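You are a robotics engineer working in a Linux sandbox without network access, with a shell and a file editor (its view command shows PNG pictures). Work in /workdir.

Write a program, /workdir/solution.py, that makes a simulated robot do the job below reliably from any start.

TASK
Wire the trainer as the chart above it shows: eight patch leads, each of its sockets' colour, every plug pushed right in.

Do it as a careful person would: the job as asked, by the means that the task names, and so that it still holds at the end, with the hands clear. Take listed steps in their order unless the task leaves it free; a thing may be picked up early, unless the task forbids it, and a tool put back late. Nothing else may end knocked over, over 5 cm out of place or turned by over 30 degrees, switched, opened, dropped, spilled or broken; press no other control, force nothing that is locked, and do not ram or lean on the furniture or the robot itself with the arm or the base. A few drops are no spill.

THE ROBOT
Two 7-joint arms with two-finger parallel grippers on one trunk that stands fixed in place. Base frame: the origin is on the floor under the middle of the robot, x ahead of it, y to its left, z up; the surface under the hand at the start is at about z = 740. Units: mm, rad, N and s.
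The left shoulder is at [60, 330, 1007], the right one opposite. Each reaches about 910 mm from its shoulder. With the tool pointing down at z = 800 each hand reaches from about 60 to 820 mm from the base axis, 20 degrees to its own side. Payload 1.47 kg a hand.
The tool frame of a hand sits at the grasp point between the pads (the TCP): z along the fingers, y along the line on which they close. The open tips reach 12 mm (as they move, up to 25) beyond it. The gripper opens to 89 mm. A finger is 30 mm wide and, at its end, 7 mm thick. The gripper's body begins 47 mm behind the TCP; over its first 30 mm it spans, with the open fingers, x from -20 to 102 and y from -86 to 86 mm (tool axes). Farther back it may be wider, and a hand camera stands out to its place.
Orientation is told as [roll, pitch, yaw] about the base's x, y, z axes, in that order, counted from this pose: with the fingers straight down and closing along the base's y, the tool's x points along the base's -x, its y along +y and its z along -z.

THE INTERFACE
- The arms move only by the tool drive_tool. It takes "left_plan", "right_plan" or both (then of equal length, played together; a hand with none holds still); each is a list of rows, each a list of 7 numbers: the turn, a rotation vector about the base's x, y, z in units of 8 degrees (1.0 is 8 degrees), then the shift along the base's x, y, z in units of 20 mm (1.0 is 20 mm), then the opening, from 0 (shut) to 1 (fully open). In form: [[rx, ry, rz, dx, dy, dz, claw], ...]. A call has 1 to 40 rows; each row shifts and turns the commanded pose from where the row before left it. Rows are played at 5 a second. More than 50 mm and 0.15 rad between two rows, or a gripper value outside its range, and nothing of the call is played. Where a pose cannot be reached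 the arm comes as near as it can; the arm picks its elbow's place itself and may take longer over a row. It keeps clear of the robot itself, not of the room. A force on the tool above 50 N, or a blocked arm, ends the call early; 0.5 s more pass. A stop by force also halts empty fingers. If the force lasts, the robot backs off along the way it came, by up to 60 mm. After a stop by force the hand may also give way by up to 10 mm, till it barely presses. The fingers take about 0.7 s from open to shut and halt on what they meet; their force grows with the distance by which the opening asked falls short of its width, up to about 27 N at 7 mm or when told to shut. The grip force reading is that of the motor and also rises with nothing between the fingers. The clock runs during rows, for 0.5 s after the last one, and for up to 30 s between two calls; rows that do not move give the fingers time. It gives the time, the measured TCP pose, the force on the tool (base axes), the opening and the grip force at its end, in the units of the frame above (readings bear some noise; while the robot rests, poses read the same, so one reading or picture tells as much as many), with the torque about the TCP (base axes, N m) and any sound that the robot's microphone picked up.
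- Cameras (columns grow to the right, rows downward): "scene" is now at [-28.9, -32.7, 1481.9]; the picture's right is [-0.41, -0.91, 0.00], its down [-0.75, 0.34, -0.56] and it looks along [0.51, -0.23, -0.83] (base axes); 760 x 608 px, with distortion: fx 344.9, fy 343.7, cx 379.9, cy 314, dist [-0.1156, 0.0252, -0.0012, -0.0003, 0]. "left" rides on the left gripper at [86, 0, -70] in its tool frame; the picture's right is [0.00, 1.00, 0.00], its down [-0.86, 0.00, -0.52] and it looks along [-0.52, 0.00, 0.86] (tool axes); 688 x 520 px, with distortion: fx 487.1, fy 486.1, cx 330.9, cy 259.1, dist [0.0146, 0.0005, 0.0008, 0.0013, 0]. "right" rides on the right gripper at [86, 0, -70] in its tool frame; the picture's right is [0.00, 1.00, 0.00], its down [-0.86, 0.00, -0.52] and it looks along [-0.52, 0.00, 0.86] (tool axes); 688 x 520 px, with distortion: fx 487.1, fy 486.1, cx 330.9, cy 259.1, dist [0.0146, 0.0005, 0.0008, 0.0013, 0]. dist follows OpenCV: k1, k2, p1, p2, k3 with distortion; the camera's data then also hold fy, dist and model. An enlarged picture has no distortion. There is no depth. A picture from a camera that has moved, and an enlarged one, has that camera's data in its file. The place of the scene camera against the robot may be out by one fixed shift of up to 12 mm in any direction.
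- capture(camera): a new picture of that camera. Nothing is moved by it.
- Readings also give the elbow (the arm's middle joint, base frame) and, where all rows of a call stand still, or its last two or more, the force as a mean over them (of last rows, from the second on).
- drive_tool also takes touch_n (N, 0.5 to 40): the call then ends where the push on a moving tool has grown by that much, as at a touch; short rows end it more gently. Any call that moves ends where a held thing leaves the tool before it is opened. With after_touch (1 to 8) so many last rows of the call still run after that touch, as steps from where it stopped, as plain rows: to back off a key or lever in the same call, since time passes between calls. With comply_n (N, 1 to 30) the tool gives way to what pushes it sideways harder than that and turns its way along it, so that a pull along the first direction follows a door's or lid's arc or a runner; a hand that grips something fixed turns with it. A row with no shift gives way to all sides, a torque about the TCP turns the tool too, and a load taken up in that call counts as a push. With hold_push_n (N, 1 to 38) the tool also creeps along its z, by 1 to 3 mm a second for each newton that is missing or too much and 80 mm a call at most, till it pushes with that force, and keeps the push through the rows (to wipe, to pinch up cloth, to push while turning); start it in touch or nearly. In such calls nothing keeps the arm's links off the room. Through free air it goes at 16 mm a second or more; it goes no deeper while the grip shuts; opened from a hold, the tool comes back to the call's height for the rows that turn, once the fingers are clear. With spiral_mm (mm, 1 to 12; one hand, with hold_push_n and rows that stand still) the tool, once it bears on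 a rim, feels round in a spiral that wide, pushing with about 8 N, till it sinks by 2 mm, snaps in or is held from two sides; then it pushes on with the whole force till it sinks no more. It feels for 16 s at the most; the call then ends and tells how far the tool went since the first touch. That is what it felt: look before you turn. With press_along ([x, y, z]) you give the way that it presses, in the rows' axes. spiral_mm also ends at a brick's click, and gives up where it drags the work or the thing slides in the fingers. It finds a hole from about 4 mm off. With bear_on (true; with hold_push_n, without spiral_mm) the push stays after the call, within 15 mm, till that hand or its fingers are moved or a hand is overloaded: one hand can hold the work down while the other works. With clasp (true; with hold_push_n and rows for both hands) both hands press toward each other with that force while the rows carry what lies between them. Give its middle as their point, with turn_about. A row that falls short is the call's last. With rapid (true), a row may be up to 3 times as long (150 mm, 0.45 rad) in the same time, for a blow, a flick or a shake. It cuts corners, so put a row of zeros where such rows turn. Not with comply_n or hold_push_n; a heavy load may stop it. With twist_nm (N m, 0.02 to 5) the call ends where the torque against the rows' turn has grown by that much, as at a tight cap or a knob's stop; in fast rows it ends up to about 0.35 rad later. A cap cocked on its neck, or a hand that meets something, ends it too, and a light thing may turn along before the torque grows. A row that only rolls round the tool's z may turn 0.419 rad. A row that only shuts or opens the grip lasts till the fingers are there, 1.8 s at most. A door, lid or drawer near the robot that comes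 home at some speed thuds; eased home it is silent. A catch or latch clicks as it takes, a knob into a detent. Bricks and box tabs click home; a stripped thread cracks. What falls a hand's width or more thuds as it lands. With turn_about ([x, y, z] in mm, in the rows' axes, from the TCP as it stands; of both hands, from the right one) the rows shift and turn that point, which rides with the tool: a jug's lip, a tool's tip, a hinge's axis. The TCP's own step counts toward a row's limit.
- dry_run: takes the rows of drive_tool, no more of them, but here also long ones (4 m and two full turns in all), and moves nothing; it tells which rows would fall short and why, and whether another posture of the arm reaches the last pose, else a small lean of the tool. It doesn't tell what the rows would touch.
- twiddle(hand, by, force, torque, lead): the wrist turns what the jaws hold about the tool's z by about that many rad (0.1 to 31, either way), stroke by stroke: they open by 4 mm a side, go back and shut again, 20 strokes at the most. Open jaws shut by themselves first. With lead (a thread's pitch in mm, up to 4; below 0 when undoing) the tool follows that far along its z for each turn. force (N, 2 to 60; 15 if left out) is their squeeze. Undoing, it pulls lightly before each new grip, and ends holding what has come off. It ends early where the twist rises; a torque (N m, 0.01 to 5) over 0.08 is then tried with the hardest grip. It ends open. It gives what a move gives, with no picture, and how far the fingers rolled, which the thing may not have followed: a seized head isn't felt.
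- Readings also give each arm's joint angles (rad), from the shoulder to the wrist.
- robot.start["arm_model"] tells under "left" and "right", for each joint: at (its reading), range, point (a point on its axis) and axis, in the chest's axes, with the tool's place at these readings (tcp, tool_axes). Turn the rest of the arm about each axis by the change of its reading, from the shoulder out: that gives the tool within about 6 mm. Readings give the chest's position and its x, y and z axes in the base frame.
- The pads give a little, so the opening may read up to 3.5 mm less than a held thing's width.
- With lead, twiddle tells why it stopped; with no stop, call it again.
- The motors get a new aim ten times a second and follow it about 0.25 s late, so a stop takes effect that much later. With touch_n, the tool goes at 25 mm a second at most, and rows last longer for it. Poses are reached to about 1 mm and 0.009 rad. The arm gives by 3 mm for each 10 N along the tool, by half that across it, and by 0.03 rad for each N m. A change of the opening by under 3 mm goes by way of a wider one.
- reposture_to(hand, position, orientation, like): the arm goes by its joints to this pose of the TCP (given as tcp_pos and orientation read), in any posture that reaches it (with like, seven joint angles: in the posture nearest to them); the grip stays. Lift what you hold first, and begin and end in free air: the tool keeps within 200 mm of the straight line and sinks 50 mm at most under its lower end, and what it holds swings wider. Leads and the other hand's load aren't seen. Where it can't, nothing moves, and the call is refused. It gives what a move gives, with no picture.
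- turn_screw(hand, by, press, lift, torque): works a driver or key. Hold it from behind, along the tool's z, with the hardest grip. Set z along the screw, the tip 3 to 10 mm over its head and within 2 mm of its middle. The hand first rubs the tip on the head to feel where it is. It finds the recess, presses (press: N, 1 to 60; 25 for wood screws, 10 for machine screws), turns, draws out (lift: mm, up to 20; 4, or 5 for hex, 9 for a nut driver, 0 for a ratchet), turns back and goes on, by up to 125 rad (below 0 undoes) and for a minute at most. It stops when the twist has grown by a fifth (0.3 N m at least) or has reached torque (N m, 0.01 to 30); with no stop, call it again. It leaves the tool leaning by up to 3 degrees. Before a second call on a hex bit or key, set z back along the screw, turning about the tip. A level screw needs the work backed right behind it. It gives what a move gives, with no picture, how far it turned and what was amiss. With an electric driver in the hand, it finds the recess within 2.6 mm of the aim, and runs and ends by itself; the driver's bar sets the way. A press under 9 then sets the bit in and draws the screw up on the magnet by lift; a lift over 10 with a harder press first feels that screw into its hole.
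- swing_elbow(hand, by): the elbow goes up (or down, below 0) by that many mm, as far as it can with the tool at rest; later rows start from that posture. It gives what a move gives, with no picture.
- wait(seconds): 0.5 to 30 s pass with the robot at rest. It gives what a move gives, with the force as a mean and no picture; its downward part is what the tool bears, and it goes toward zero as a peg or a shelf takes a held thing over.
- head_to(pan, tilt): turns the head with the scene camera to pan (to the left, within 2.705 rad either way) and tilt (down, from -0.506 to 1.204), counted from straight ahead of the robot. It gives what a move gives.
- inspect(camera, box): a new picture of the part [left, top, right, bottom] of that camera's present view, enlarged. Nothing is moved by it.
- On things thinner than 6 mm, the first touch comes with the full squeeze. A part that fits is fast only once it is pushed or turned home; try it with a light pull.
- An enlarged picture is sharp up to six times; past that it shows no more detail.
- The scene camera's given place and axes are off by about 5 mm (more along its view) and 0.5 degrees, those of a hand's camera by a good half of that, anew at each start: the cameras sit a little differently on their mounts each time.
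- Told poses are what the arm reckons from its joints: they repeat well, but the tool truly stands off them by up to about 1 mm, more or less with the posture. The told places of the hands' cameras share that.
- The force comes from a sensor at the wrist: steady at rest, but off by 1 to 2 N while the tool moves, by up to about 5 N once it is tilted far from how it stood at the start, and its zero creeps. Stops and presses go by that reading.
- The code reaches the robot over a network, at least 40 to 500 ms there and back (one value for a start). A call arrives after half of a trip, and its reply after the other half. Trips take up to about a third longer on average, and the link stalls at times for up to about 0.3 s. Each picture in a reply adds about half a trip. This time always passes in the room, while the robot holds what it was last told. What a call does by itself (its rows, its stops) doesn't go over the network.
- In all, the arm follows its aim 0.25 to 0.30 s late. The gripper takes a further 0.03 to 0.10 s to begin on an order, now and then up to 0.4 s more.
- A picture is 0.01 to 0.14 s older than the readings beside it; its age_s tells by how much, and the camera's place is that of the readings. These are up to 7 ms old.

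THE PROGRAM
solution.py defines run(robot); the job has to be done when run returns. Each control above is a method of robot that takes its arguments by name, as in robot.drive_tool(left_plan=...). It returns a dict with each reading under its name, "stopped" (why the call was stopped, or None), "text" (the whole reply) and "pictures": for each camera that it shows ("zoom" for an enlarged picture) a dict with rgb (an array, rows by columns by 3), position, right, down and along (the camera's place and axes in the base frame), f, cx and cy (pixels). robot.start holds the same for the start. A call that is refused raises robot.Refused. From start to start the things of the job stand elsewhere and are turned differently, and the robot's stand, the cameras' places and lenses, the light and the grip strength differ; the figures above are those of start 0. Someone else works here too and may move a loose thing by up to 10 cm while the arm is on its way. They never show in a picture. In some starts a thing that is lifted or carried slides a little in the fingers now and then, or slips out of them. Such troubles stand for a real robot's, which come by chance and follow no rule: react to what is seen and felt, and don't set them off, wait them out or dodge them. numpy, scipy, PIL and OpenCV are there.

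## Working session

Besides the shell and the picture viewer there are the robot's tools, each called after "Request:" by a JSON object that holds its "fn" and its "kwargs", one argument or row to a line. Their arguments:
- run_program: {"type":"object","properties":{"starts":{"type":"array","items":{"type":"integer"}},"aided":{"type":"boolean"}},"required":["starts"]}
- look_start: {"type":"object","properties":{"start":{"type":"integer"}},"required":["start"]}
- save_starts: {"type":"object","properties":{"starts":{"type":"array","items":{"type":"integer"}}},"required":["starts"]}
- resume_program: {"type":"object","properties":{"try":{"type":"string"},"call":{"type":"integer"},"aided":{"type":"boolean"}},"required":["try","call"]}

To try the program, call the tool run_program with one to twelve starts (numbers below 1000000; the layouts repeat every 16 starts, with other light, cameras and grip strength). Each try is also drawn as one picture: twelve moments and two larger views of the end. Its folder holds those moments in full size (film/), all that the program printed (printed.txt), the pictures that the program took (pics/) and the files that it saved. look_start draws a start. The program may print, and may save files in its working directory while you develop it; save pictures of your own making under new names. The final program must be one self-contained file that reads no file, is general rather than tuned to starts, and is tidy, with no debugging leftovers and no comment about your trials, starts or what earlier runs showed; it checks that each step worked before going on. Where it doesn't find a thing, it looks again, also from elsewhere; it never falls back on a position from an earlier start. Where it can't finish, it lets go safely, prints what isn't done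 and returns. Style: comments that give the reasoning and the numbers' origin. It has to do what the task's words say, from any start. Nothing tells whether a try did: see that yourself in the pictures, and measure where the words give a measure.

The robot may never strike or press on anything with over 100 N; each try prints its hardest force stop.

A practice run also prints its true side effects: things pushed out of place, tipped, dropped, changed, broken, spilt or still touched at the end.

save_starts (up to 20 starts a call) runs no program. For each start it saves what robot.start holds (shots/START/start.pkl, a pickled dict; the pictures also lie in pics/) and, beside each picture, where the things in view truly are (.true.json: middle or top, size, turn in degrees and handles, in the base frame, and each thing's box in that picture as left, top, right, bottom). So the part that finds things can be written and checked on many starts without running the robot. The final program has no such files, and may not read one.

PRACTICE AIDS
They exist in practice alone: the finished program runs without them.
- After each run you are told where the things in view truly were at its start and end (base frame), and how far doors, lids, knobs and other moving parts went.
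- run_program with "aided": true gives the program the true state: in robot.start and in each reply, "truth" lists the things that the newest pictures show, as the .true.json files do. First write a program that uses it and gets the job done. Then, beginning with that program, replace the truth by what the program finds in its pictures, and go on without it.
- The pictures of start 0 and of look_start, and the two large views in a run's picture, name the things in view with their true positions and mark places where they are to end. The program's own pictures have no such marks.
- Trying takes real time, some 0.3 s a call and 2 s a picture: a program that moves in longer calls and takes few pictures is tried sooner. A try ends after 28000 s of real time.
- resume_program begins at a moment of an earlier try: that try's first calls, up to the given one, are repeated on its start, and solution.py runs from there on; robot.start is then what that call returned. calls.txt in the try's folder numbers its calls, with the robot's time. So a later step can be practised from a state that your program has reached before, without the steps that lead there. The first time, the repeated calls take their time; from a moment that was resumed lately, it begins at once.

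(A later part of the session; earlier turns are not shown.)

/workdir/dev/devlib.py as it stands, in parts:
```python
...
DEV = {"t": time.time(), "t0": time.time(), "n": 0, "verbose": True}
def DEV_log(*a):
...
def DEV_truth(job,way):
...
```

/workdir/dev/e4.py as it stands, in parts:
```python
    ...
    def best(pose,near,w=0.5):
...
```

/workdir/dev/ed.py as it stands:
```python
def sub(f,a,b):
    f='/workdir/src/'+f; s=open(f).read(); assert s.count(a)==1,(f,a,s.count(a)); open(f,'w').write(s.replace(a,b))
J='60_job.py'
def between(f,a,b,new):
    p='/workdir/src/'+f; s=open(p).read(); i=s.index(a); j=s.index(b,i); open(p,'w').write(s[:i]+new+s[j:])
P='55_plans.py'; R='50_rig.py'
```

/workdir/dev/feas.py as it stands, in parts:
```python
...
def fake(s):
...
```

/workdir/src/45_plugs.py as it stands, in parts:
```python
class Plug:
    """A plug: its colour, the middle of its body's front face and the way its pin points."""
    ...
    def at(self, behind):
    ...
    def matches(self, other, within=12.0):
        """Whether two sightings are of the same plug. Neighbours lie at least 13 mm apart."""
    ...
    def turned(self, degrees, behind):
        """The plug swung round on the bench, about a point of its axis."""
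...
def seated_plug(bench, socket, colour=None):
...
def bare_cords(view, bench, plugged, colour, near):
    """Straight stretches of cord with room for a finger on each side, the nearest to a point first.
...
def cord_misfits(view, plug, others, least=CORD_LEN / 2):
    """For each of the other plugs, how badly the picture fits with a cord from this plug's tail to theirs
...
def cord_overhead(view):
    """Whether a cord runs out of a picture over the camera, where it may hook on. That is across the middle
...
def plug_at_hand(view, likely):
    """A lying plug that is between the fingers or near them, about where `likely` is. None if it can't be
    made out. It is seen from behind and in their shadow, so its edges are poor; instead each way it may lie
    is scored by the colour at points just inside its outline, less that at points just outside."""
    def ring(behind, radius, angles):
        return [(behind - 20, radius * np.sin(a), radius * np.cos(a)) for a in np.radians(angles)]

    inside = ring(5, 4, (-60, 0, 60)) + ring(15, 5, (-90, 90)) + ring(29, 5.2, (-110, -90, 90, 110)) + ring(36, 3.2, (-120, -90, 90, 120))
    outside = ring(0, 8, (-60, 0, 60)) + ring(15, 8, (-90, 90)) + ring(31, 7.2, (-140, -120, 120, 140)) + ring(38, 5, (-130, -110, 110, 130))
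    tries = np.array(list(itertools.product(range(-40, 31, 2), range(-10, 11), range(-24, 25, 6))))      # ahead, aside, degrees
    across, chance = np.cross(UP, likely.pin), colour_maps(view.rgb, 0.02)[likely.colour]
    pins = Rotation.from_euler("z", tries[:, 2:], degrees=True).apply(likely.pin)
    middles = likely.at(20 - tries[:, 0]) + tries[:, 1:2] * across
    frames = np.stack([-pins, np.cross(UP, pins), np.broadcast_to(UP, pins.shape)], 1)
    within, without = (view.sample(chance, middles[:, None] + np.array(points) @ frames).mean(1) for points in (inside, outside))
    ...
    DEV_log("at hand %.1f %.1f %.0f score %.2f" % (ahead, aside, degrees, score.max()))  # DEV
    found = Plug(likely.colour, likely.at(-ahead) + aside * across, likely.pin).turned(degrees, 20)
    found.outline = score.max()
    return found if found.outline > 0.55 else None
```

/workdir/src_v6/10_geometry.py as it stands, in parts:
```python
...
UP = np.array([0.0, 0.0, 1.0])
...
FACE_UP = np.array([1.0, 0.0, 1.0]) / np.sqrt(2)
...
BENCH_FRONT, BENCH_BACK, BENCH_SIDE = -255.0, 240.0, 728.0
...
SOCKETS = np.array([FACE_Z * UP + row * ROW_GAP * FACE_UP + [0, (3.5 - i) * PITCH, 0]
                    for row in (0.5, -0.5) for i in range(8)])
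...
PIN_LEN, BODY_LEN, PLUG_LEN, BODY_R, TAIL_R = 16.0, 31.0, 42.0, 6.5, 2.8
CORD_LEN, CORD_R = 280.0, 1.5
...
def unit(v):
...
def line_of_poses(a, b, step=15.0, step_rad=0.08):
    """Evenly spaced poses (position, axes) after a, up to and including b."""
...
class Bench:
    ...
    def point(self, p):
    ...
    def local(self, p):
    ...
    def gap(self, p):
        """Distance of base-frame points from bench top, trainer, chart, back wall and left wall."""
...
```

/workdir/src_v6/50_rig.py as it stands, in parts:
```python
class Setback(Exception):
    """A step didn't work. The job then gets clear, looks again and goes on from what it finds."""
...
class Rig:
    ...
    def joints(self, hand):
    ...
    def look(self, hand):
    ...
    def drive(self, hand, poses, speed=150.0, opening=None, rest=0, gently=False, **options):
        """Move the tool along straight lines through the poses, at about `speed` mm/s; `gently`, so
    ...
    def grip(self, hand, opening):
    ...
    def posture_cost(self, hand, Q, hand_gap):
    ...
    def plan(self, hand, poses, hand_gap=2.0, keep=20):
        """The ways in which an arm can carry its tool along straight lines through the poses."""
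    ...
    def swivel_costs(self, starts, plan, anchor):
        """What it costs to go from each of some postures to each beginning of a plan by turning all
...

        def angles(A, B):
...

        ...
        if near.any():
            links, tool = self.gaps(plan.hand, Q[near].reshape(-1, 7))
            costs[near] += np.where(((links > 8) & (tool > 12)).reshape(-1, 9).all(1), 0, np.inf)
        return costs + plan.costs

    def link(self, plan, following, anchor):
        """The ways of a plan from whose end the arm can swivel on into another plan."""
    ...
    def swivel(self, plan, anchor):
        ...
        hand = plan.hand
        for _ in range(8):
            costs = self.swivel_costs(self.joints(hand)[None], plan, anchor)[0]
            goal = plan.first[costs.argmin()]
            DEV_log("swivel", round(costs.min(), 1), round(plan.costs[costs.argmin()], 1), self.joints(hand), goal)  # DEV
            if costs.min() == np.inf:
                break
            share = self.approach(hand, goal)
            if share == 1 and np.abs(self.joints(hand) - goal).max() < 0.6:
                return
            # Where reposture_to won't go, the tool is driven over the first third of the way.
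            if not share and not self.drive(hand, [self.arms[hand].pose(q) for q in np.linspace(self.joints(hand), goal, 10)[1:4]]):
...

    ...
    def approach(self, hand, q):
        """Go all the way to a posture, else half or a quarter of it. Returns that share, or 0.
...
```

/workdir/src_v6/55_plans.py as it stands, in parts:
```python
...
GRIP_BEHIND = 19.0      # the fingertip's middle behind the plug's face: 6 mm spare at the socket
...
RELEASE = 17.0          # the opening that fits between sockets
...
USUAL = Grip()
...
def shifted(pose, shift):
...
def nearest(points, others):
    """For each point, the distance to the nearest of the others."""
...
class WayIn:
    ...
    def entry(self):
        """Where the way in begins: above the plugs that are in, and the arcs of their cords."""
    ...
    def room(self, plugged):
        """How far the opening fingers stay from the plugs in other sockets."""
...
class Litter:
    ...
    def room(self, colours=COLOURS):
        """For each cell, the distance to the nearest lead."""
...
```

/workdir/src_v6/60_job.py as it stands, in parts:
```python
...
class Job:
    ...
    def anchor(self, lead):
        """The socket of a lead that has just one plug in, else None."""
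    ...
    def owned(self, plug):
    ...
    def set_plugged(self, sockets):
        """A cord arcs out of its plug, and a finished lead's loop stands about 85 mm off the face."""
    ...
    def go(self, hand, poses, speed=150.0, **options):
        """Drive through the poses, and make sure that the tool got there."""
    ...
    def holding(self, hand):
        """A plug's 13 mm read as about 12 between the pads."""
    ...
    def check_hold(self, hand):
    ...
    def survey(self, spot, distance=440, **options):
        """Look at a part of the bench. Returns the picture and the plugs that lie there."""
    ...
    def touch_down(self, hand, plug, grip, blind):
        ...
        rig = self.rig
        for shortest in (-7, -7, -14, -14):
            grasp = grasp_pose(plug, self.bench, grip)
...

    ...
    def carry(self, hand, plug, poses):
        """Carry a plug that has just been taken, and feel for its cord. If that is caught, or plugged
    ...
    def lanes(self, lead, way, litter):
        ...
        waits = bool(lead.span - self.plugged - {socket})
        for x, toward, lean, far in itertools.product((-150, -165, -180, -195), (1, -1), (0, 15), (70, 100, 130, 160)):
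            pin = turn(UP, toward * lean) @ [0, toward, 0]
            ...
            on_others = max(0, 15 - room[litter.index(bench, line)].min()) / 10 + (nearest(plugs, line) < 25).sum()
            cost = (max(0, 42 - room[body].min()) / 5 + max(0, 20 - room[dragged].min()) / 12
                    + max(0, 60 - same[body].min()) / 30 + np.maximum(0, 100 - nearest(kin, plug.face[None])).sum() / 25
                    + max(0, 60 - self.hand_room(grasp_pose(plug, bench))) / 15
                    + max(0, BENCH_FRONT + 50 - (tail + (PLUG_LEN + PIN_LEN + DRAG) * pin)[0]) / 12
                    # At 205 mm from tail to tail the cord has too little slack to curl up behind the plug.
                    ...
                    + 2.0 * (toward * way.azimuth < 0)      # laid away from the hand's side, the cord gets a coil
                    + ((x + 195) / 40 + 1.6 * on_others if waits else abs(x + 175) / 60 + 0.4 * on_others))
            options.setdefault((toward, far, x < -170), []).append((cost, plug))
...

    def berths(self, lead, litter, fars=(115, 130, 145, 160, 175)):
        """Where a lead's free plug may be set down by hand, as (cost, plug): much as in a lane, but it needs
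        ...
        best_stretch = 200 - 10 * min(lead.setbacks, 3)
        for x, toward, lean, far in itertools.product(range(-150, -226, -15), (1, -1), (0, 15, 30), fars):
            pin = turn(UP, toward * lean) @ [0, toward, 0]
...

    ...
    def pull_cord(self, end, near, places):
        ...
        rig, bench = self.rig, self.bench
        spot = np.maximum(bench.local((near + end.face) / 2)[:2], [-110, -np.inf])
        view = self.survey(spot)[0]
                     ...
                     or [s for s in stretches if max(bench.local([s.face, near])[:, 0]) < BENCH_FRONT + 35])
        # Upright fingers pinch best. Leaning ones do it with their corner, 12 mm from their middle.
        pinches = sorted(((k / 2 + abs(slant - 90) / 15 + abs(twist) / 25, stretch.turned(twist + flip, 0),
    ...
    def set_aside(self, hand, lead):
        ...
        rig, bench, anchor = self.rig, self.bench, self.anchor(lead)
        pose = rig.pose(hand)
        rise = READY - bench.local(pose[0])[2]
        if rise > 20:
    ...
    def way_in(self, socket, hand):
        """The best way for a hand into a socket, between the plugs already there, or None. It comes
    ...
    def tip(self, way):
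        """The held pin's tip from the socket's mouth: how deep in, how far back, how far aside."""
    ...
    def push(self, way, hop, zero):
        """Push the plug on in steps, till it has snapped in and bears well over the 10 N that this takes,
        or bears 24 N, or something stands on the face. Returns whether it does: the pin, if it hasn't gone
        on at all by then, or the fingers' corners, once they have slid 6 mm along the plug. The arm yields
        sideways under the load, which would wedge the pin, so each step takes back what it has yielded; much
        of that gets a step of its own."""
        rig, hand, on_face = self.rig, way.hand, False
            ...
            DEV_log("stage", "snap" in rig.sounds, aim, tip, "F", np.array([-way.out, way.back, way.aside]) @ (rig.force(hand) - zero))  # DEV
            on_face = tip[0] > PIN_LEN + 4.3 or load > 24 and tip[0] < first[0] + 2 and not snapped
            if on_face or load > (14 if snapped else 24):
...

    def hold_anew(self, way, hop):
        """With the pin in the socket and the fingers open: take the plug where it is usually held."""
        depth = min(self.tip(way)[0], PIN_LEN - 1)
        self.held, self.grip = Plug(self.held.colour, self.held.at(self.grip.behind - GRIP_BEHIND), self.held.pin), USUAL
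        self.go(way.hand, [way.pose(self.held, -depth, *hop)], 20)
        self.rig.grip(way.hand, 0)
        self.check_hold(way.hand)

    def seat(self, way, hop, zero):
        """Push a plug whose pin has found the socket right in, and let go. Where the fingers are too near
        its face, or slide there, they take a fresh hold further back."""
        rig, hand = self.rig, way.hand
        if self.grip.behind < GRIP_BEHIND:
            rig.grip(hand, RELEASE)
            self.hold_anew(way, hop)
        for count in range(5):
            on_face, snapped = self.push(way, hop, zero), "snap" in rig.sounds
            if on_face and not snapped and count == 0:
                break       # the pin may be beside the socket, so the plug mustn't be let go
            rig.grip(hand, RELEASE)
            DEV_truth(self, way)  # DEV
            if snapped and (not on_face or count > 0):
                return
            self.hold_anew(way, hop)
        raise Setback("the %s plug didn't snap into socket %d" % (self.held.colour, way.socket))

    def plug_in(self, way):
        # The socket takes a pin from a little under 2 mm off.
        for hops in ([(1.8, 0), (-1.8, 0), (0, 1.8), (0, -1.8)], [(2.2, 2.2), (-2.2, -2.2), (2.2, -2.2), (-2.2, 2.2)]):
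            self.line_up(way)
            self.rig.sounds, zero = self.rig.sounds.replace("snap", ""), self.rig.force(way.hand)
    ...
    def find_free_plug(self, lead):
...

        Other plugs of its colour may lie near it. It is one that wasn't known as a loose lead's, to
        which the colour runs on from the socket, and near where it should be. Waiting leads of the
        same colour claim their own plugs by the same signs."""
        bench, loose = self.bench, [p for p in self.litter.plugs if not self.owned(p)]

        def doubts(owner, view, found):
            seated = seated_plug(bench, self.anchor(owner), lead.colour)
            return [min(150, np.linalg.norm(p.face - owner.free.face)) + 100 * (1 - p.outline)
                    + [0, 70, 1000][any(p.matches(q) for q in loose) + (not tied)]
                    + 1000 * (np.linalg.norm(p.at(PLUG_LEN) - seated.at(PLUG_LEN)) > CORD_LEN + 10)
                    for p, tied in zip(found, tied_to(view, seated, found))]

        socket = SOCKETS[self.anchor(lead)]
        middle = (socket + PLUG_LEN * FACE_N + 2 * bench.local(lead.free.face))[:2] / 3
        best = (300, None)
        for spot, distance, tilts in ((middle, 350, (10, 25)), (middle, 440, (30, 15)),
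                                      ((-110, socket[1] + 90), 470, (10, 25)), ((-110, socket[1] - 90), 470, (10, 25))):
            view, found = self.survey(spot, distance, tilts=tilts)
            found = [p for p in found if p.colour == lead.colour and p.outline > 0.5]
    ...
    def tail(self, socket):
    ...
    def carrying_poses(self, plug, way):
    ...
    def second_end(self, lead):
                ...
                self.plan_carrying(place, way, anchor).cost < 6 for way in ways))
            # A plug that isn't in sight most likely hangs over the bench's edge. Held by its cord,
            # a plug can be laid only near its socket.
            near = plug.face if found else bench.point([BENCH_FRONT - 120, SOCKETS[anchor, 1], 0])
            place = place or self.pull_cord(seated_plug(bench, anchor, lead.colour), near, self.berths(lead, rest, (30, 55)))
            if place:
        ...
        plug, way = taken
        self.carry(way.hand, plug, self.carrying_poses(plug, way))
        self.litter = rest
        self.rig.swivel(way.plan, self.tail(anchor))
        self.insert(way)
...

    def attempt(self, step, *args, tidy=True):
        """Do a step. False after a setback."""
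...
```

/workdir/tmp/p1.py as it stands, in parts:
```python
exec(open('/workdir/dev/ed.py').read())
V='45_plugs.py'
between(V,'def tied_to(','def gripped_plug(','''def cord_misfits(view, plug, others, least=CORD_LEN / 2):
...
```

```bash
cd /workdir && cat > tmp/p2.py <<'EOF'
exec(open('/workdir/dev/ed.py').read())
V='45_plugs.py'
sub(V,'''    found = Plug(likely.colour, likely.at(-ahead) + aside * across, likely.pin).turned(degrees, 20)
    found.outline = score.max()
    return found if found.outline > 0.55 else None''','''    found = Plug(likely.colour, likely.at(-ahead) + aside * across, likely.pin).turned(degrees, 20)
    return found if score.max() > 0.55 else None''')
# --- short hold, sag
sub(J,'for shortest in (-7, -7, -14, -14):','for shortest in (-7, -7, -9, -14):')
sub(J,'''        on at all by then, or the fingers' corners, once they have slid 6 mm along the plug. The arm yields
        sideways under the load, which would wedge the pin, so each step takes back what it has yielded; much
        of that gets a step of its own."""''','''        on at all by then, or the fingers' corners, once they are 15 mm nearer to it than the pin's tip was to
        them. The arm yields sideways under the load, which would wedge the pin, so each step takes back what it
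        has yielded; much of that gets a step of its own."""''')
sub(J,'''once they are 15 mm nearer to it than the pin's tip was to
        them. The arm''','''where the hold was short or they have slid along the
        plug. The arm''')
sub(J,"on_face = tip[0] > PIN_LEN + 4.3 or load","on_face = tip[0] > PIN_LEN + 4.3 + self.grip.behind - GRIP_BEHIND or load")
between(J,'    def hold_anew(','    def plug_in(','''    def hold_anew(self, way, hop):
        """With the pin in the socket and the fingers open: take the plug where it is usually held. One that
        is only half in may have sagged, and is then sought further down the face."""
        rig, hand, depth = self.rig, way.hand, min(self.tip(way)[0], PIN_LEN - 1)
        self.held, self.grip = Plug(self.held.colour, self.held.at(self.grip.behind - GRIP_BEHIND), self.held.pin), USUAL
        for sag in (0, 6):
            if sag:
                rig.grip(hand, RELEASE + 5)
            self.go(hand, [shifted(way.pose(self.held, -depth, *hop), self.bench.way(-sag * FACE_UP))], 20)
            rig.grip(hand, 0)
            if self.holding(hand):
                break
        self.check_hold(hand)

    def seat(self, way, hop, zero):
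        """Push a plug whose pin has found the socket right in, and let go. Where the fingers meet the face
        first, they take a fresh hold further back."""
        rig, hand, short = self.rig, way.hand, self.grip.behind < GRIP_BEHIND
        for count in range(5):
            on_face, snapped = self.push(way, hop, zero), "snap" in rig.sounds
            if on_face and not snapped and count == 0 and not short:
                break       # the pin may be beside the socket, so the plug mustn't be let go
            rig.grip(hand, RELEASE)
            DEV_truth(self, way)  # DEV
            if snapped and (not on_face or count > 0):
                return
            self.hold_anew(way, hop)
        raise Setback("the %s plug didn't snap into socket %d" % (self.held.colour, way.socket))

''')
# --- withdrawing
between(J,'''            pose = rig.pose(hand)
            if self.bench and self.bench.gap(pose[0]) < 70:''','    def attempt(','''            if self.bench and self.bench.gap(rig.pose(hand)[0]) < 130:
                self.withdraw(hand)

    def withdraw(self, hand):
        """Draw the fingers back along themselves and lift them, by feel, since one may be in a loop of cord.
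        Where that holds them, they try again a little to each side."""
        rig, pose = self.rig, self.rig.aim[hand]
        for aside in (0, 30, -30):
            start = shifted(pose, aside * pose[1][:, 1] + abs(aside) / 2 * UP)
            back = shifted(start, -70 * pose[1][:, 2] + 10 * UP)
            if rig.drive(hand, [start, back, shifted(back, 40 * UP)], 125, touch_n=5.0):
                break

''')
# --- identity
between(J,'''        Other plugs of its colour may lie near it. It is one''','''        best = (300, None)''','''        Other plugs of its colour may lie near it. It is one that wasn't known as a loose lead's, to
        which the cord can be traced from the socket, and near where it should be. Waiting leads of the
        same colour claim their own plugs by the same signs. Doubts count as mm off that place: 150 is
        the most for a sure plug, and 300 for any."""
        bench, loose = self.bench, [p for p in self.litter.plugs if not self.owned(p)]

        def doubts(owner, view, found):
            seated = seated_plug(bench, self.anchor(owner), lead.colour)
            return [min(150, np.linalg.norm(p.face - owner.free.face)) + 100 * (1 - p.outline) + 4 * min(misfit, 25)
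                    + any(p.matches(q) for q in loose) * (60 if misfit < 25 else 1000)
                    + 1000 * (np.linalg.norm(p.at(PLUG_LEN) - seated.at(PLUG_LEN)) > CORD_LEN + 10)
                    for p, misfit in zip(found, cord_misfits(view, seated, found))]

        # The fingers hide what lies beyond the middle of a picture, so that is aimed at the socket's row.
        x, y = SOCKETS[self.anchor(lead), 0] - 50, SOCKETS[self.anchor(lead), 1]
        middle = (y + bench.local(lead.free.face)[1]) / 2
''')
between(J,'''        for spot, distance, tilts in ((middle, 350''','''            view, found = self.survey(spot, distance, tilts=tilts)''','''        for spot, distance, tilts in (((x, middle), 370, (10, 25)), ((x, middle), 440, (30, 15)),
                                      ((x, y + 90), 470, (10, 25)), ((x, y - 90), 470, (10, 25))):
''')
between(J,'''        spot = np.maximum(bench.local((near + end.face) / 2)[:2], [-110''','''        # Upright fingers pinch best.''','''        spot = np.maximum(bench.local((near + end.face) / 2)[:2], [-80, -np.inf])
        view = self.survey(spot)[0]
        stretches = bare_cords(view, bench, self.plugged, end.colour, near) if view else []
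        if stretches:
            tails = [Plug(end.colour, s.at(-way * PLUG_LEN), way * s.pin) for s in stretches for way in (1, -1)]
            misfits = np.reshape(cord_misfits(view, end, tails, 0), (-1, 2)).min(1)
            DEV_log("stretches", [(bench.local(s.face)[:2].round().tolist(), round(float(m), 1)) for s, m in zip(stretches, misfits)])  # DEV
            stretches = ([s for s, misfit in zip(stretches, misfits) if misfit < min(misfits.min() + 5, 30)]
                         or [s for s in stretches if max(bench.local([s.face, near])[:, 0]) < BENCH_FRONT + 35])
''')
# --- berths for a pulled cord
sub(J,"def berths(self, lead, litter, fars=(115, 130, 145, 160, 175)):","def berths(self, lead, litter, fars=(115, 130, 145, 160, 175), outmost=-225):")
sub(J,"range(-150, -226, -15), (1, -1), (0, 15, 30), fars)","range(outmost, -149, 15), (1, -1), (0, 15, 30), fars)")
sub(J,'''            # A plug that isn't in sight most likely hangs over the bench's edge. Held by its cord,
            # a plug can be laid only near its socket.''','''            # A plug that isn't in sight most likely hangs over the bench's edge. Held by its cord,
            # a plug can be laid only near its socket, and the cord then springs it 20 mm further out.''')
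sub(J,"self.berths(lead, rest, (30, 55)))","self.berths(lead, rest, (30, 55), -195))")
# --- cord over the camera
sub(J,'''        self.carry(way.hand, plug, self.carrying_poses(plug, way))
        self.litter = rest
''','''        poses = self.carrying_poses(plug, way)
        if cord_overhead(self.rig.look(way.hand)):
            # As the hand turns, the cord would hook on to the camera and pull its other plug out. Drawn nearly
            # straight, it slips off sideways; and the turn is made by feel.
            pull = (plug.at(PLUG_LEN) - self.tail(anchor)) * [1, 1, 0]
            taut = shifted(self.rig.aim[way.hand], (CORD_LEN - 40) * unit(pull) - pull)
            poses = [taut, shifted(taut, 100 * UP), poses[-1], way.entry()]
            DEV_log("cord overhead", pull)  # DEV
        self.carry(way.hand, plug, poses)
        self.litter = rest
''')
# --- swivel by way of another posture
sub(R,'''            costs = self.swivel_costs(self.joints(hand)[None], plan, anchor)[0]
            goal = plan.first[costs.argmin()]
            DEV_log("swivel", round(costs.min(), 1), round(plan.costs[costs.argmin()], 1), self.joints(hand), goal)  # DEV
            if costs.min() == np.inf:
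                break
            share = self.approach(hand, goal)
            if share == 1 and np.abs(self.joints(hand) - goal).max() < 0.6:
                return
''','''            leg, costs = plan, self.swivel_costs(self.joints(hand)[None], plan, anchor)[0]
            if costs.min() == np.inf:
                # drive_tool has left the arm in another posture than was planned, so that is changed first.
                leg = self.link(self.plan(hand, [self.aim[hand]], keep=40), plan, anchor)
                costs = self.swivel_costs(self.joints(hand)[None], leg, anchor)[0] if leg.cost < np.inf else costs
            if costs.min() == np.inf:
                break
            goal = leg.first[costs.argmin()]
            DEV_log("swivel", leg is plan, round(costs.min(), 1), round(leg.costs[costs.argmin()], 1), self.joints(hand), goal)  # DEV
            share = self.approach(hand, goal)
            if share == 1 and leg is plan and np.abs(self.joints(hand) - goal).max() < 0.6:
                return
''')
EOF
python tmp/p2.py && cat > tmp/t25.py <<'EOF'
exec(open('/workdir/dev/feas.py').read())
DEV['file']='/dev/null'
for s,q in ((6,[2.08,0.91,-1.99,2.56,-1.71,-1.14,-1.51]),(9,[2.39,0.81,-1.86,2.5,1.41,0.84,1.98])):
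    job=fake(s); rig=job.rig; job.set_plugged({11}); q=np.array(q); rig.now['right_joint angles']=q; rig.aim['right']=rig.arms['right'].pose(q)
    way=job.way_in(12,'right'); anchor=job.bench.point([-180,-180,6])
    print(s,way.azimuth,rig.swivel_costs(q[None],way.plan,anchor).min())
    for name,pose in (('here',rig.aim['right']),('half',line_of_poses(rig.aim['right'],way.entry(),1000,3)[0]),):
      for f in (0,0.25,0.5):
        L=[rig.aim['right']]+line_of_poses(rig.aim['right'],way.entry(),5,0.02); pose=L[int(f*len(L))]
        t=time.time(); p=rig.plan('right',[pose],keep=40); leg=rig.link(p,way.plan,anchor); 
        c=rig.swivel_costs(q[None],leg,anchor)[0] if leg.cost<np.inf else np.array([np.inf])
        print(f,len(p.costs),len(leg.costs),c.min().round(1),leg.first[c.argmin()] if c.min()<np.inf else None,'%.1f'%(time.time()-t))
      break
EOF
python tmp/t25.py
```

```text
6 -80 inf
0 17 13 inf None 0.0
0.25 21 17 inf None 0.0
0.5 24 21 inf None 0.0
9 -80 inf
0 17 14 inf None 0.0
0.25 21 13 inf None 0.0
0.5 23 17 inf None 0.1
```

```bash
cd /workdir && cat >> tmp/t25.py <<'EOF'
    p=rig.plan('right',[rig.aim['right']],keep=60); print('q',q, rig.posture_cost('right',q[None],2))
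    on=rig.swivel_costs(p.first,way.plan,anchor).min(1); to=rig.swivel_costs(q[None],p,anchor)[0]
    for k in np.argsort(np.abs(p.first-q).max(1))[:14]: print(p.first[k],p.costs[k].round(1),'to',to[k].round(1),'on',on[k].round(1))
EOF
python tmp/t25.py
```

```text
6 -80 inf
0 17 13 inf None 0.0
0.25 21 17 inf None 0.0
0.5 24 21 inf None 0.0
q [ 2.08  0.91 -1.99  2.56 -1.71 -1.14 -1.51] [inf]
[ 2.37  0.53 -2.12  2.52 -1.98 -0.77 -1.35] 0.1 to inf on 0.6
[ 2.8   0.29 -2.42  2.45 -2.34 -0.55 -1.01] 2.0 to inf on 1.2
[ 1.26 -0.65 -0.73  2.85 -0.82  0.38 -2.7 ] 4.3 to inf on 1.9
[ 1.58 -0.89 -1.01  2.8  -1.2   0.66 -2.45] 3.0 to inf on 1.7
[ 0.46 -0.19  0.09  2.38 -2.82 -0.45 -0.49] 2.7 to inf on 1.7
[ 1.79 -1.23 -1.13  2.77 -1.42  1.   -2.34] 2.6 to inf on 2.1
[-0.27 -0.27  0.67  2.44 -2.39 -0.53 -0.96] 1.0 to inf on 0.9
[ 2.03 -1.74 -1.15  2.77 -1.63  1.53 -2.32] 3.3 to inf on 3.6
[-0.65 -0.43  0.94  2.5  -2.09 -0.68 -1.25] 0.2 to inf on 0.6
[ 2.71  1.13 -2.07  2.77  1.43  1.04  2.07] 4.7 to inf on inf
[-0.37 -1.04  1.04  2.78  1.39  0.94  2.08] 3.4 to inf on inf
[ 2.14 -0.65 -1.04  2.52  1.99 -0.75  1.06] 0.0 to inf on 0.1
[-0.05 -0.72  0.82  2.81  1.13  0.58  2.22] 3.2 to inf on inf
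[-0.88  0.82  2.05  2.54  1.85 -0.91  1.17] 0.1 to inf on 2.1
9 -80 inf
0 17 14 inf None 0.0
0.25 21 13 inf None 0.0
0.5 23 17 inf None 0.0
q [ 2.39  0.81 -1.86  2.5   1.41  0.84  1.98] [inf]
[ 2.54  0.54 -1.93  2.52  1.22  0.58  2.06] 0.0 to inf on 6.3
[ 2.46 -0.41 -1.59  2.13  2.37 -0.57  0.54] 0.1 to inf on 0.1
[ 0.91 -0.21 -0.3   2.63  0.16  0.2   2.81] 2.6 to inf on inf
[ 2.52 -0.95 -1.36  2.23  1.74 -1.02  0.99] 0.0 to inf on 0.4
[ 0.32 -0.21  0.34  2.6   0.56  0.25  2.51] 0.9 to inf on inf
[-0.31 -0.33  0.98  2.55  0.96  0.38  2.22] 0.2 to inf on 9.2
[-0.51  0.21  1.21  2.07  2.89 -0.48  0.03] 3.8 to inf on 0.5
[-0.71 -0.71  1.27  2.51  1.35  0.75  2.  ] 1.1 to inf on 8.7
[ 1.68  1.13 -1.78  2.24 -1.52 -1.37 -1.45] 1.3 to inf on 2.6
[-0.69  0.56  1.65  2.18  2.11 -0.68  0.76] 0.0 to inf on 0.4
[-0.64  0.86  1.76  2.23  1.81 -0.93  0.96] 0.0 to inf on 0.7
[-1.4  -0.87  1.43  2.24 -1.67 -1.12 -1.45] 0.0 to inf on 7.0
[ 1.58  0.2  -1.23  2.13 -2.38 -0.57 -0.96] 1.1 to inf on 0.5
[-1.5  -0.23  1.83  2.14 -2.32 -0.59 -1.02] 0.9 to inf on inf
```

```bash
cd /workdir && cat > tmp/p3.py <<'EOF'
exec(open('/workdir/dev/ed.py').read())
between(R,'''            leg, costs = plan, self.swivel_costs''','''            # Where reposture_to won't go''','''            costs = self.swivel_costs(self.joints(hand)[None], plan, anchor)[0]
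            goal = plan.first[costs.argmin()]
            DEV_log("swivel", round(costs.min(), 1), round(plan.costs[costs.argmin()], 1), self.joints(hand), goal)  # DEV
            if costs.min() == np.inf:
                break
            share = self.approach(hand, goal)
            if share == 1 and np.abs(self.joints(hand) - goal).max() < 0.6:
                return
''')
sub(R,'''            links, tool = self.gaps(plan.hand, Q[near].reshape(-1, 7))
            costs[near] += np.where(((links > 8) & (tool > 12)).reshape(-1, 9).all(1), 0, np.inf)
''','''            # The links keep 8 mm clear and the hand 12, unless drive_tool has already brought them closer.
            gaps = np.reshape(self.gaps(plan.hand, Q[near].reshape(-1, 7)), (2, -1, 9))
            costs[near] += np.where((gaps > np.minimum([[[8]], [[12]]], gaps[..., :1] - 2)).all((0, 2)), 0, np.inf)
''')
EOF
python tmp/p3.py; sed -i 's/print(s,way.azimuth,/print(s,rig.gaps("right",q[None]),way.azimuth,/' tmp/t25.py; python tmp/t25.py | grep -v "^\["
```

```text
6 (array([-9.77]), array([47.14])) -80 0.44376298852449425
0 17 13 0.6 [ 2.3   0.59 -2.09  2.53 -1.92 -0.83 -1.39] 0.0
0.25 21 17 0.3 [ 1.93  0.53 -1.87  2.51 -1.81 -1.03 -1.22] 0.0
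0.5 24 21 0.5 [ 1.52  0.54 -1.58  2.52 -1.67 -1.25 -1.03] 0.0
q [ 2.08  0.91 -1.99  2.56 -1.71 -1.14 -1.51] [inf]
9 (array([2.38]), array([118.28])) -80 9.151852409542952
0 17 14 7.1 [ 2.48  0.64 -1.89  2.51  1.3   0.67  2.02] 0.0
0.25 21 13 9.2 [ 2.42  0.39 -1.97  2.47  1.24  0.73  2.3 ] 0.0
0.5 23 17 11.7 [ 2.48  0.15 -2.16  2.44  1.23  0.77  2.57] 0.0
q [ 2.39  0.81 -1.86  2.5   1.41  0.84  1.98] [inf]
```

```bash
cd /workdir && (python dev/lanes.py l0a.png 0 1 3 5 > tmp/l0a.txt & python dev/lanes.py l0b.png 7 8 4 11 > tmp/l0b.txt; wait); cat tmp/l0a.txt tmp/l0b.txt; cat > tmp/p4.py <<'EOF'
exec(open('/workdir/dev/ed.py').read())
sub(J,"itertools.product((-150, -165, -180, -195), (1, -1), (0, 15), (70, 100, 130, 160))","itertools.product(range(-210, -149, 15), (1, -1), (0, 15), (70, 100, 130, 160))")
sub(J,'''            cost = (max(0, 42 - room[body].min()) / 5 + max(0, 20 - room[dragged].min()) / 12
''','''            cost = (max(0, 42 - room[body].min()) / 5 + max(0, 20 - room[dragged].min()) / 12
                    # It lands up to 35 mm off along the lane and 20 across. The fingers can stand on a cord, but not on a plug.
                    + np.maximum(0, 45 - nearest(plugs, plug.at(np.arange(-16, 55, 10)))).sum() / 10
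''')
sub(J,'''                    + ((x + 195) / 40 + 1.6 * on_others if waits else''','''                    + 1.5 * (waits and toward * SOCKETS[socket, 1] < 0)     # the other side is needed for its own leads
                    + (abs(x + 200) / 40 + 1.6 * on_others if waits else''')
EOF
python tmp/p4.py; (python dev/lanes.py l1a.png 0 1 3 5 > tmp/l1a.txt & python dev/lanes.py l1b.png 7 8 4 11 > tmp/l1b.txt; wait); cat tmp/l1a.txt tmp/l1b.txt; python -c "
import cv2,numpy as np
cv2.imwrite('tmp/a.png',np.vstack([cv2.imread('tmp/l1a.png'),cv2.imread('tmp/l1b.png')]))"
```

```text
0 B3:L80(0)6/2h-45 B4:R-80(0)13/3h45 B5:R-80(0)10/0h90 T3:R-33(0) B6:R-80(0)2/2h45 T5:R-33(0) B7:R-80(0)2/1h45 T6:R-33(0) T7:R-33(0) B2:R80(3)6/4h-45 T4:R-33(0) T2:L33(0) B1:L80(0)3/2h-90 B0:mvL80(0)3/4h-45 T1:L33(0) T0:L33(0) 26s
1 B3:L80(0)8/2h-45 B4:R-80(0)2/1h45 B5:R-80(0)7/3h45 T3:R-33(0) B6:R-80(0)2/3h45 T5:R-33(0) B7:R-80(0)1/1h45 T6:R-33(0) T7:R-33(0) B2:L80(0)8/3h-45 T4:[berthL33(0)[-195,-79]->[-165,-139]] T2:L33(0) B1:L80(0)1/1h-45 B0:mvL80(0)3/4h-45 T1:L33(0) T0:L33(0) 25s
3 B3:L80(0)8/5h-44 B4:R-80(0)8/3h46 B5:R-80(0)6/6h91 T3:R-55(1) B6:R-80(0)5/6h91 T5:R-47(1) B7:mvR-80(0)4/6h91 T6:R-47(1) T7:R-47(1) B2:L80(0)9/4h-44 T4:L40(2) T2:[berthL47(1)[-195,-121]->[-216,-145]] B1:L80(0)3/3h-44 B0:mvL80(0)2/3h-44 T1:L47(1) T0:L55(1) 26s
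5 B3:L80(0)8/3h-45 B4:R-80(0)4/2h45 B5:R-80(0)6/1h90 T3:R-33(0) B6:R-80(0)4/2h45 T5:R-33(0) B7:mvR-80(0)4/7h45 T6:R-33(0) T7:R-33(0) B2:L80(0)6/4h-45 T4:L33(0) T2:[berthL33(0)[-195,-91]->[-216,-145]] B1:L80(0)3/3h-45 B0:L80(0)7/4h-90 T1:R-33(0) T0:L33(0) 21s
7 B3:L80(0)10/2h-46 B4:R-80(0)18/2h89 B5:R-80(0)10/1h44 T3:R-33(0) B6:R-80(0)3/3h44 T5:R-33(0) B7:mvR-80(0)3/3h89 T6:R-33(0) T7:R-33(0) B2:L80(0)5/1h-91 T4:L33(0) T2:[berthL33(0)[-206,-90]->[-195,-166]] B1:L80(0)3/2h-46 B0:L80(0)8/2h-91 T1:[berthL33(0)[-195,349]->[-206,333]] T0:L33(0) 30s
8 B3:L80(0)8/4h-45 B4:R-80(0)2/2h45 B5:R-80(0)9/7h90 T3:R-40(0) B6:R-80(0)4/1h45 T5:R-40(0) B7:R-80(0)3/2h45 T6:R-33(0) T7:R-33(0) B2:L80(0)6/4h-45 T4:L33(0) T2:[berthL33(0)[-195,-121]->[-216,-145]] B1:L80(0)1/1h-45 B0:L80(0)2/2h-45 T1:L33(0) T0:L33(0) 16s
4 B3:L80(0)1/0h-45 B4:L33(3)8/1h0 B5:R-80(0)9/1h45 T3:R-33(0) B6:R-80(0)2/2h45 T5:R-33(0) B7:R-80(0)4/6h90 T6:R-33(0) T7:L33(0) B2:L80(0)2/1h-45 T4:L33(0) T2:L33(0) B1:L80(0)2/3h-45 B0:L80(0)6/1h-90 T1:L33(0) T0:L33(0) 28s
11 B3:L80(0)1/1h-46 B4:R-80(0)9/4h89 B5:R-80(0)9/3h44 T3:[berthL40(1)[-150,-175]->[-225,94]] B6:R-80(0)4/6h44 T5:R-47(1) B7:R-80(0)3/5h44 T6:R-47(1) T7:[berthR-40(0)[-206,-132]->[-195,-208]] B2:L80(0)7/4h-46 T4:R-40(3) T2:L47(1) B1:L80(0)3/4h-46 B0:L80(0)2/3h-46 T1:L47(1) T0:L47(1) 21s
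0 B3:L80(0)4/1h-90 B4:R-80(0)15/3h45 B5:R-80(0)10/1h90 T3:[berthR-33(0)[-150,-175]->[-176,-264]] B6:R-80(0)12/1h90 T5:R-33(0) B7:R-80(0)10/1h45 T6:R-33(0) T7:[MOVE [-210. -163.]->[-195. -193.]] B2:L80(0)12/2h-90 T4:L40(1) T2:L33(0) B1:L80(0)3/2h-90 B0:mvL80(0)3/5h-45 T1:L33(0) T0:L33(0) 41s
1 B3:L80(0)10/2h-90 B4:R-80(0)3/1h45 B5:R-80(0)6/3h45 T3:R-33(0) B6:R-80(0)4/2h45 T5:R-33(0) B7:R-80(0)2/1h45 T6:R-33(0) T7:R-33(0) B2:L80(0)9/2h-45 T4:L33(0) T2:[berthL33(0)[-210,-91]->[-195,-166]] B1:L80(0)2/1h-45 B0:mvL80(0)3/5h-45 T1:L33(0) T0:L33(0) 21s
3 B3:L80(0)10/5h-44 B4:R-80(0)3/3h46 B5:R-80(0)5/6h91 T3:R-55(1) B6:R-80(0)4/6h91 T5:R-47(1) B7:mvR-80(0)4/7h46 T6:R-47(1) T7:R-47(1) B2:L80(0)9/4h-44 T4:[berthL40(1)[-210,-79]->[-186,-118]] T2:L40(1) B1:L80(0)3/3h-44 B0:mvL80(0)2/3h-44 T1:L47(1) T0:L55(1) 30s
5 B3:L80(0)9/6h-45 B4:R-80(0)9/2h90 B5:R-80(0)5/1h90 T3:R-33(0) B6:R-80(0)2/2h45 T5:R-33(0) B7:mvR-80(0)4/7h45 T6:R-33(0) T7:R-33(0) B2:L80(0)6/4h-45 T4:L33(0) T2:R-33(0) B1:L80(0)3/3h-45 B0:L80(0)7/4h-90 T1:R-33(0) T0:L33(0) 18s
7 B3:L80(0)10/2h-46 B4:R-80(0)18/1h44 B5:R-80(0)8/1h44 T3:R-33(0) B6:R-80(0)2/2h44 T5:R-33(0) B7:mvR-80(0)3/3h89 T6:R-33(0) T7:R-33(0) B2:L80(0)5/1h-91 T4:L33(0) T2:[berthL33(0)[-210,-91]->[-195,-166]] B1:L80(0)3/2h-46 B0:L80(0)7/3h-91 T1:[berthL33(0)[-210,349]->[-206,333]] T0:L33(0) 26s
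8 B3:L80(0)10/4h-45 B4:R-80(0)2/2h45 B5:R-80(0)8/3h45 T3:R-40(0) B6:R-80(0)4/1h45 T5:R-40(0) B7:R-80(0)3/2h45 T6:R-33(0) T7:R-33(0) B2:L80(0)6/4h-45 T4:L33(0) T2:[berthL33(0)[-195,-121]->[-216,-145]] B1:L80(0)1/0h-45 B0:L80(0)2/2h-45 T1:L33(0) T0:L33(0) 14s
4 B3:L80(0)1/0h-45 B4:R-80(0)11/2h45 B5:R-80(0)14/3h90 T3:[berthL33(0)[-221,48]->[-165,154]] B6:R-80(0)2/3h45 T5:R-33(0) B7:R-80(0)2/2h90 T6:R-33(0) T7:R-33(0) B2:L80(0)2/1h-45 T4:L33(0) T2:L33(0) B1:L80(0)3/3h-45 B0:L80(0)5/2h-90 T1:L33(0) T0:L33(0) 22s
11 B3:L80(0)1/1h-46 B4:R-80(0)8/4h44 B5:R-80(0)8/2h44 T3:[berthL40(1)[-165,-175]->[-225,94]] B6:R-80(0)4/6h44 T5:R-47(1) B7:R-80(0)3/5h44 T6:R-47(1) T7:[berthR-40(0)[-210,-133]->[-195,-208]] B2:L80(0)7/4h-46 T4:R-40(3) T2:L47(1) B1:L80(0)3/3h-46 B0:L80(0)2/4h-46 T1:L47(1) T0:L47(1) 25s
```

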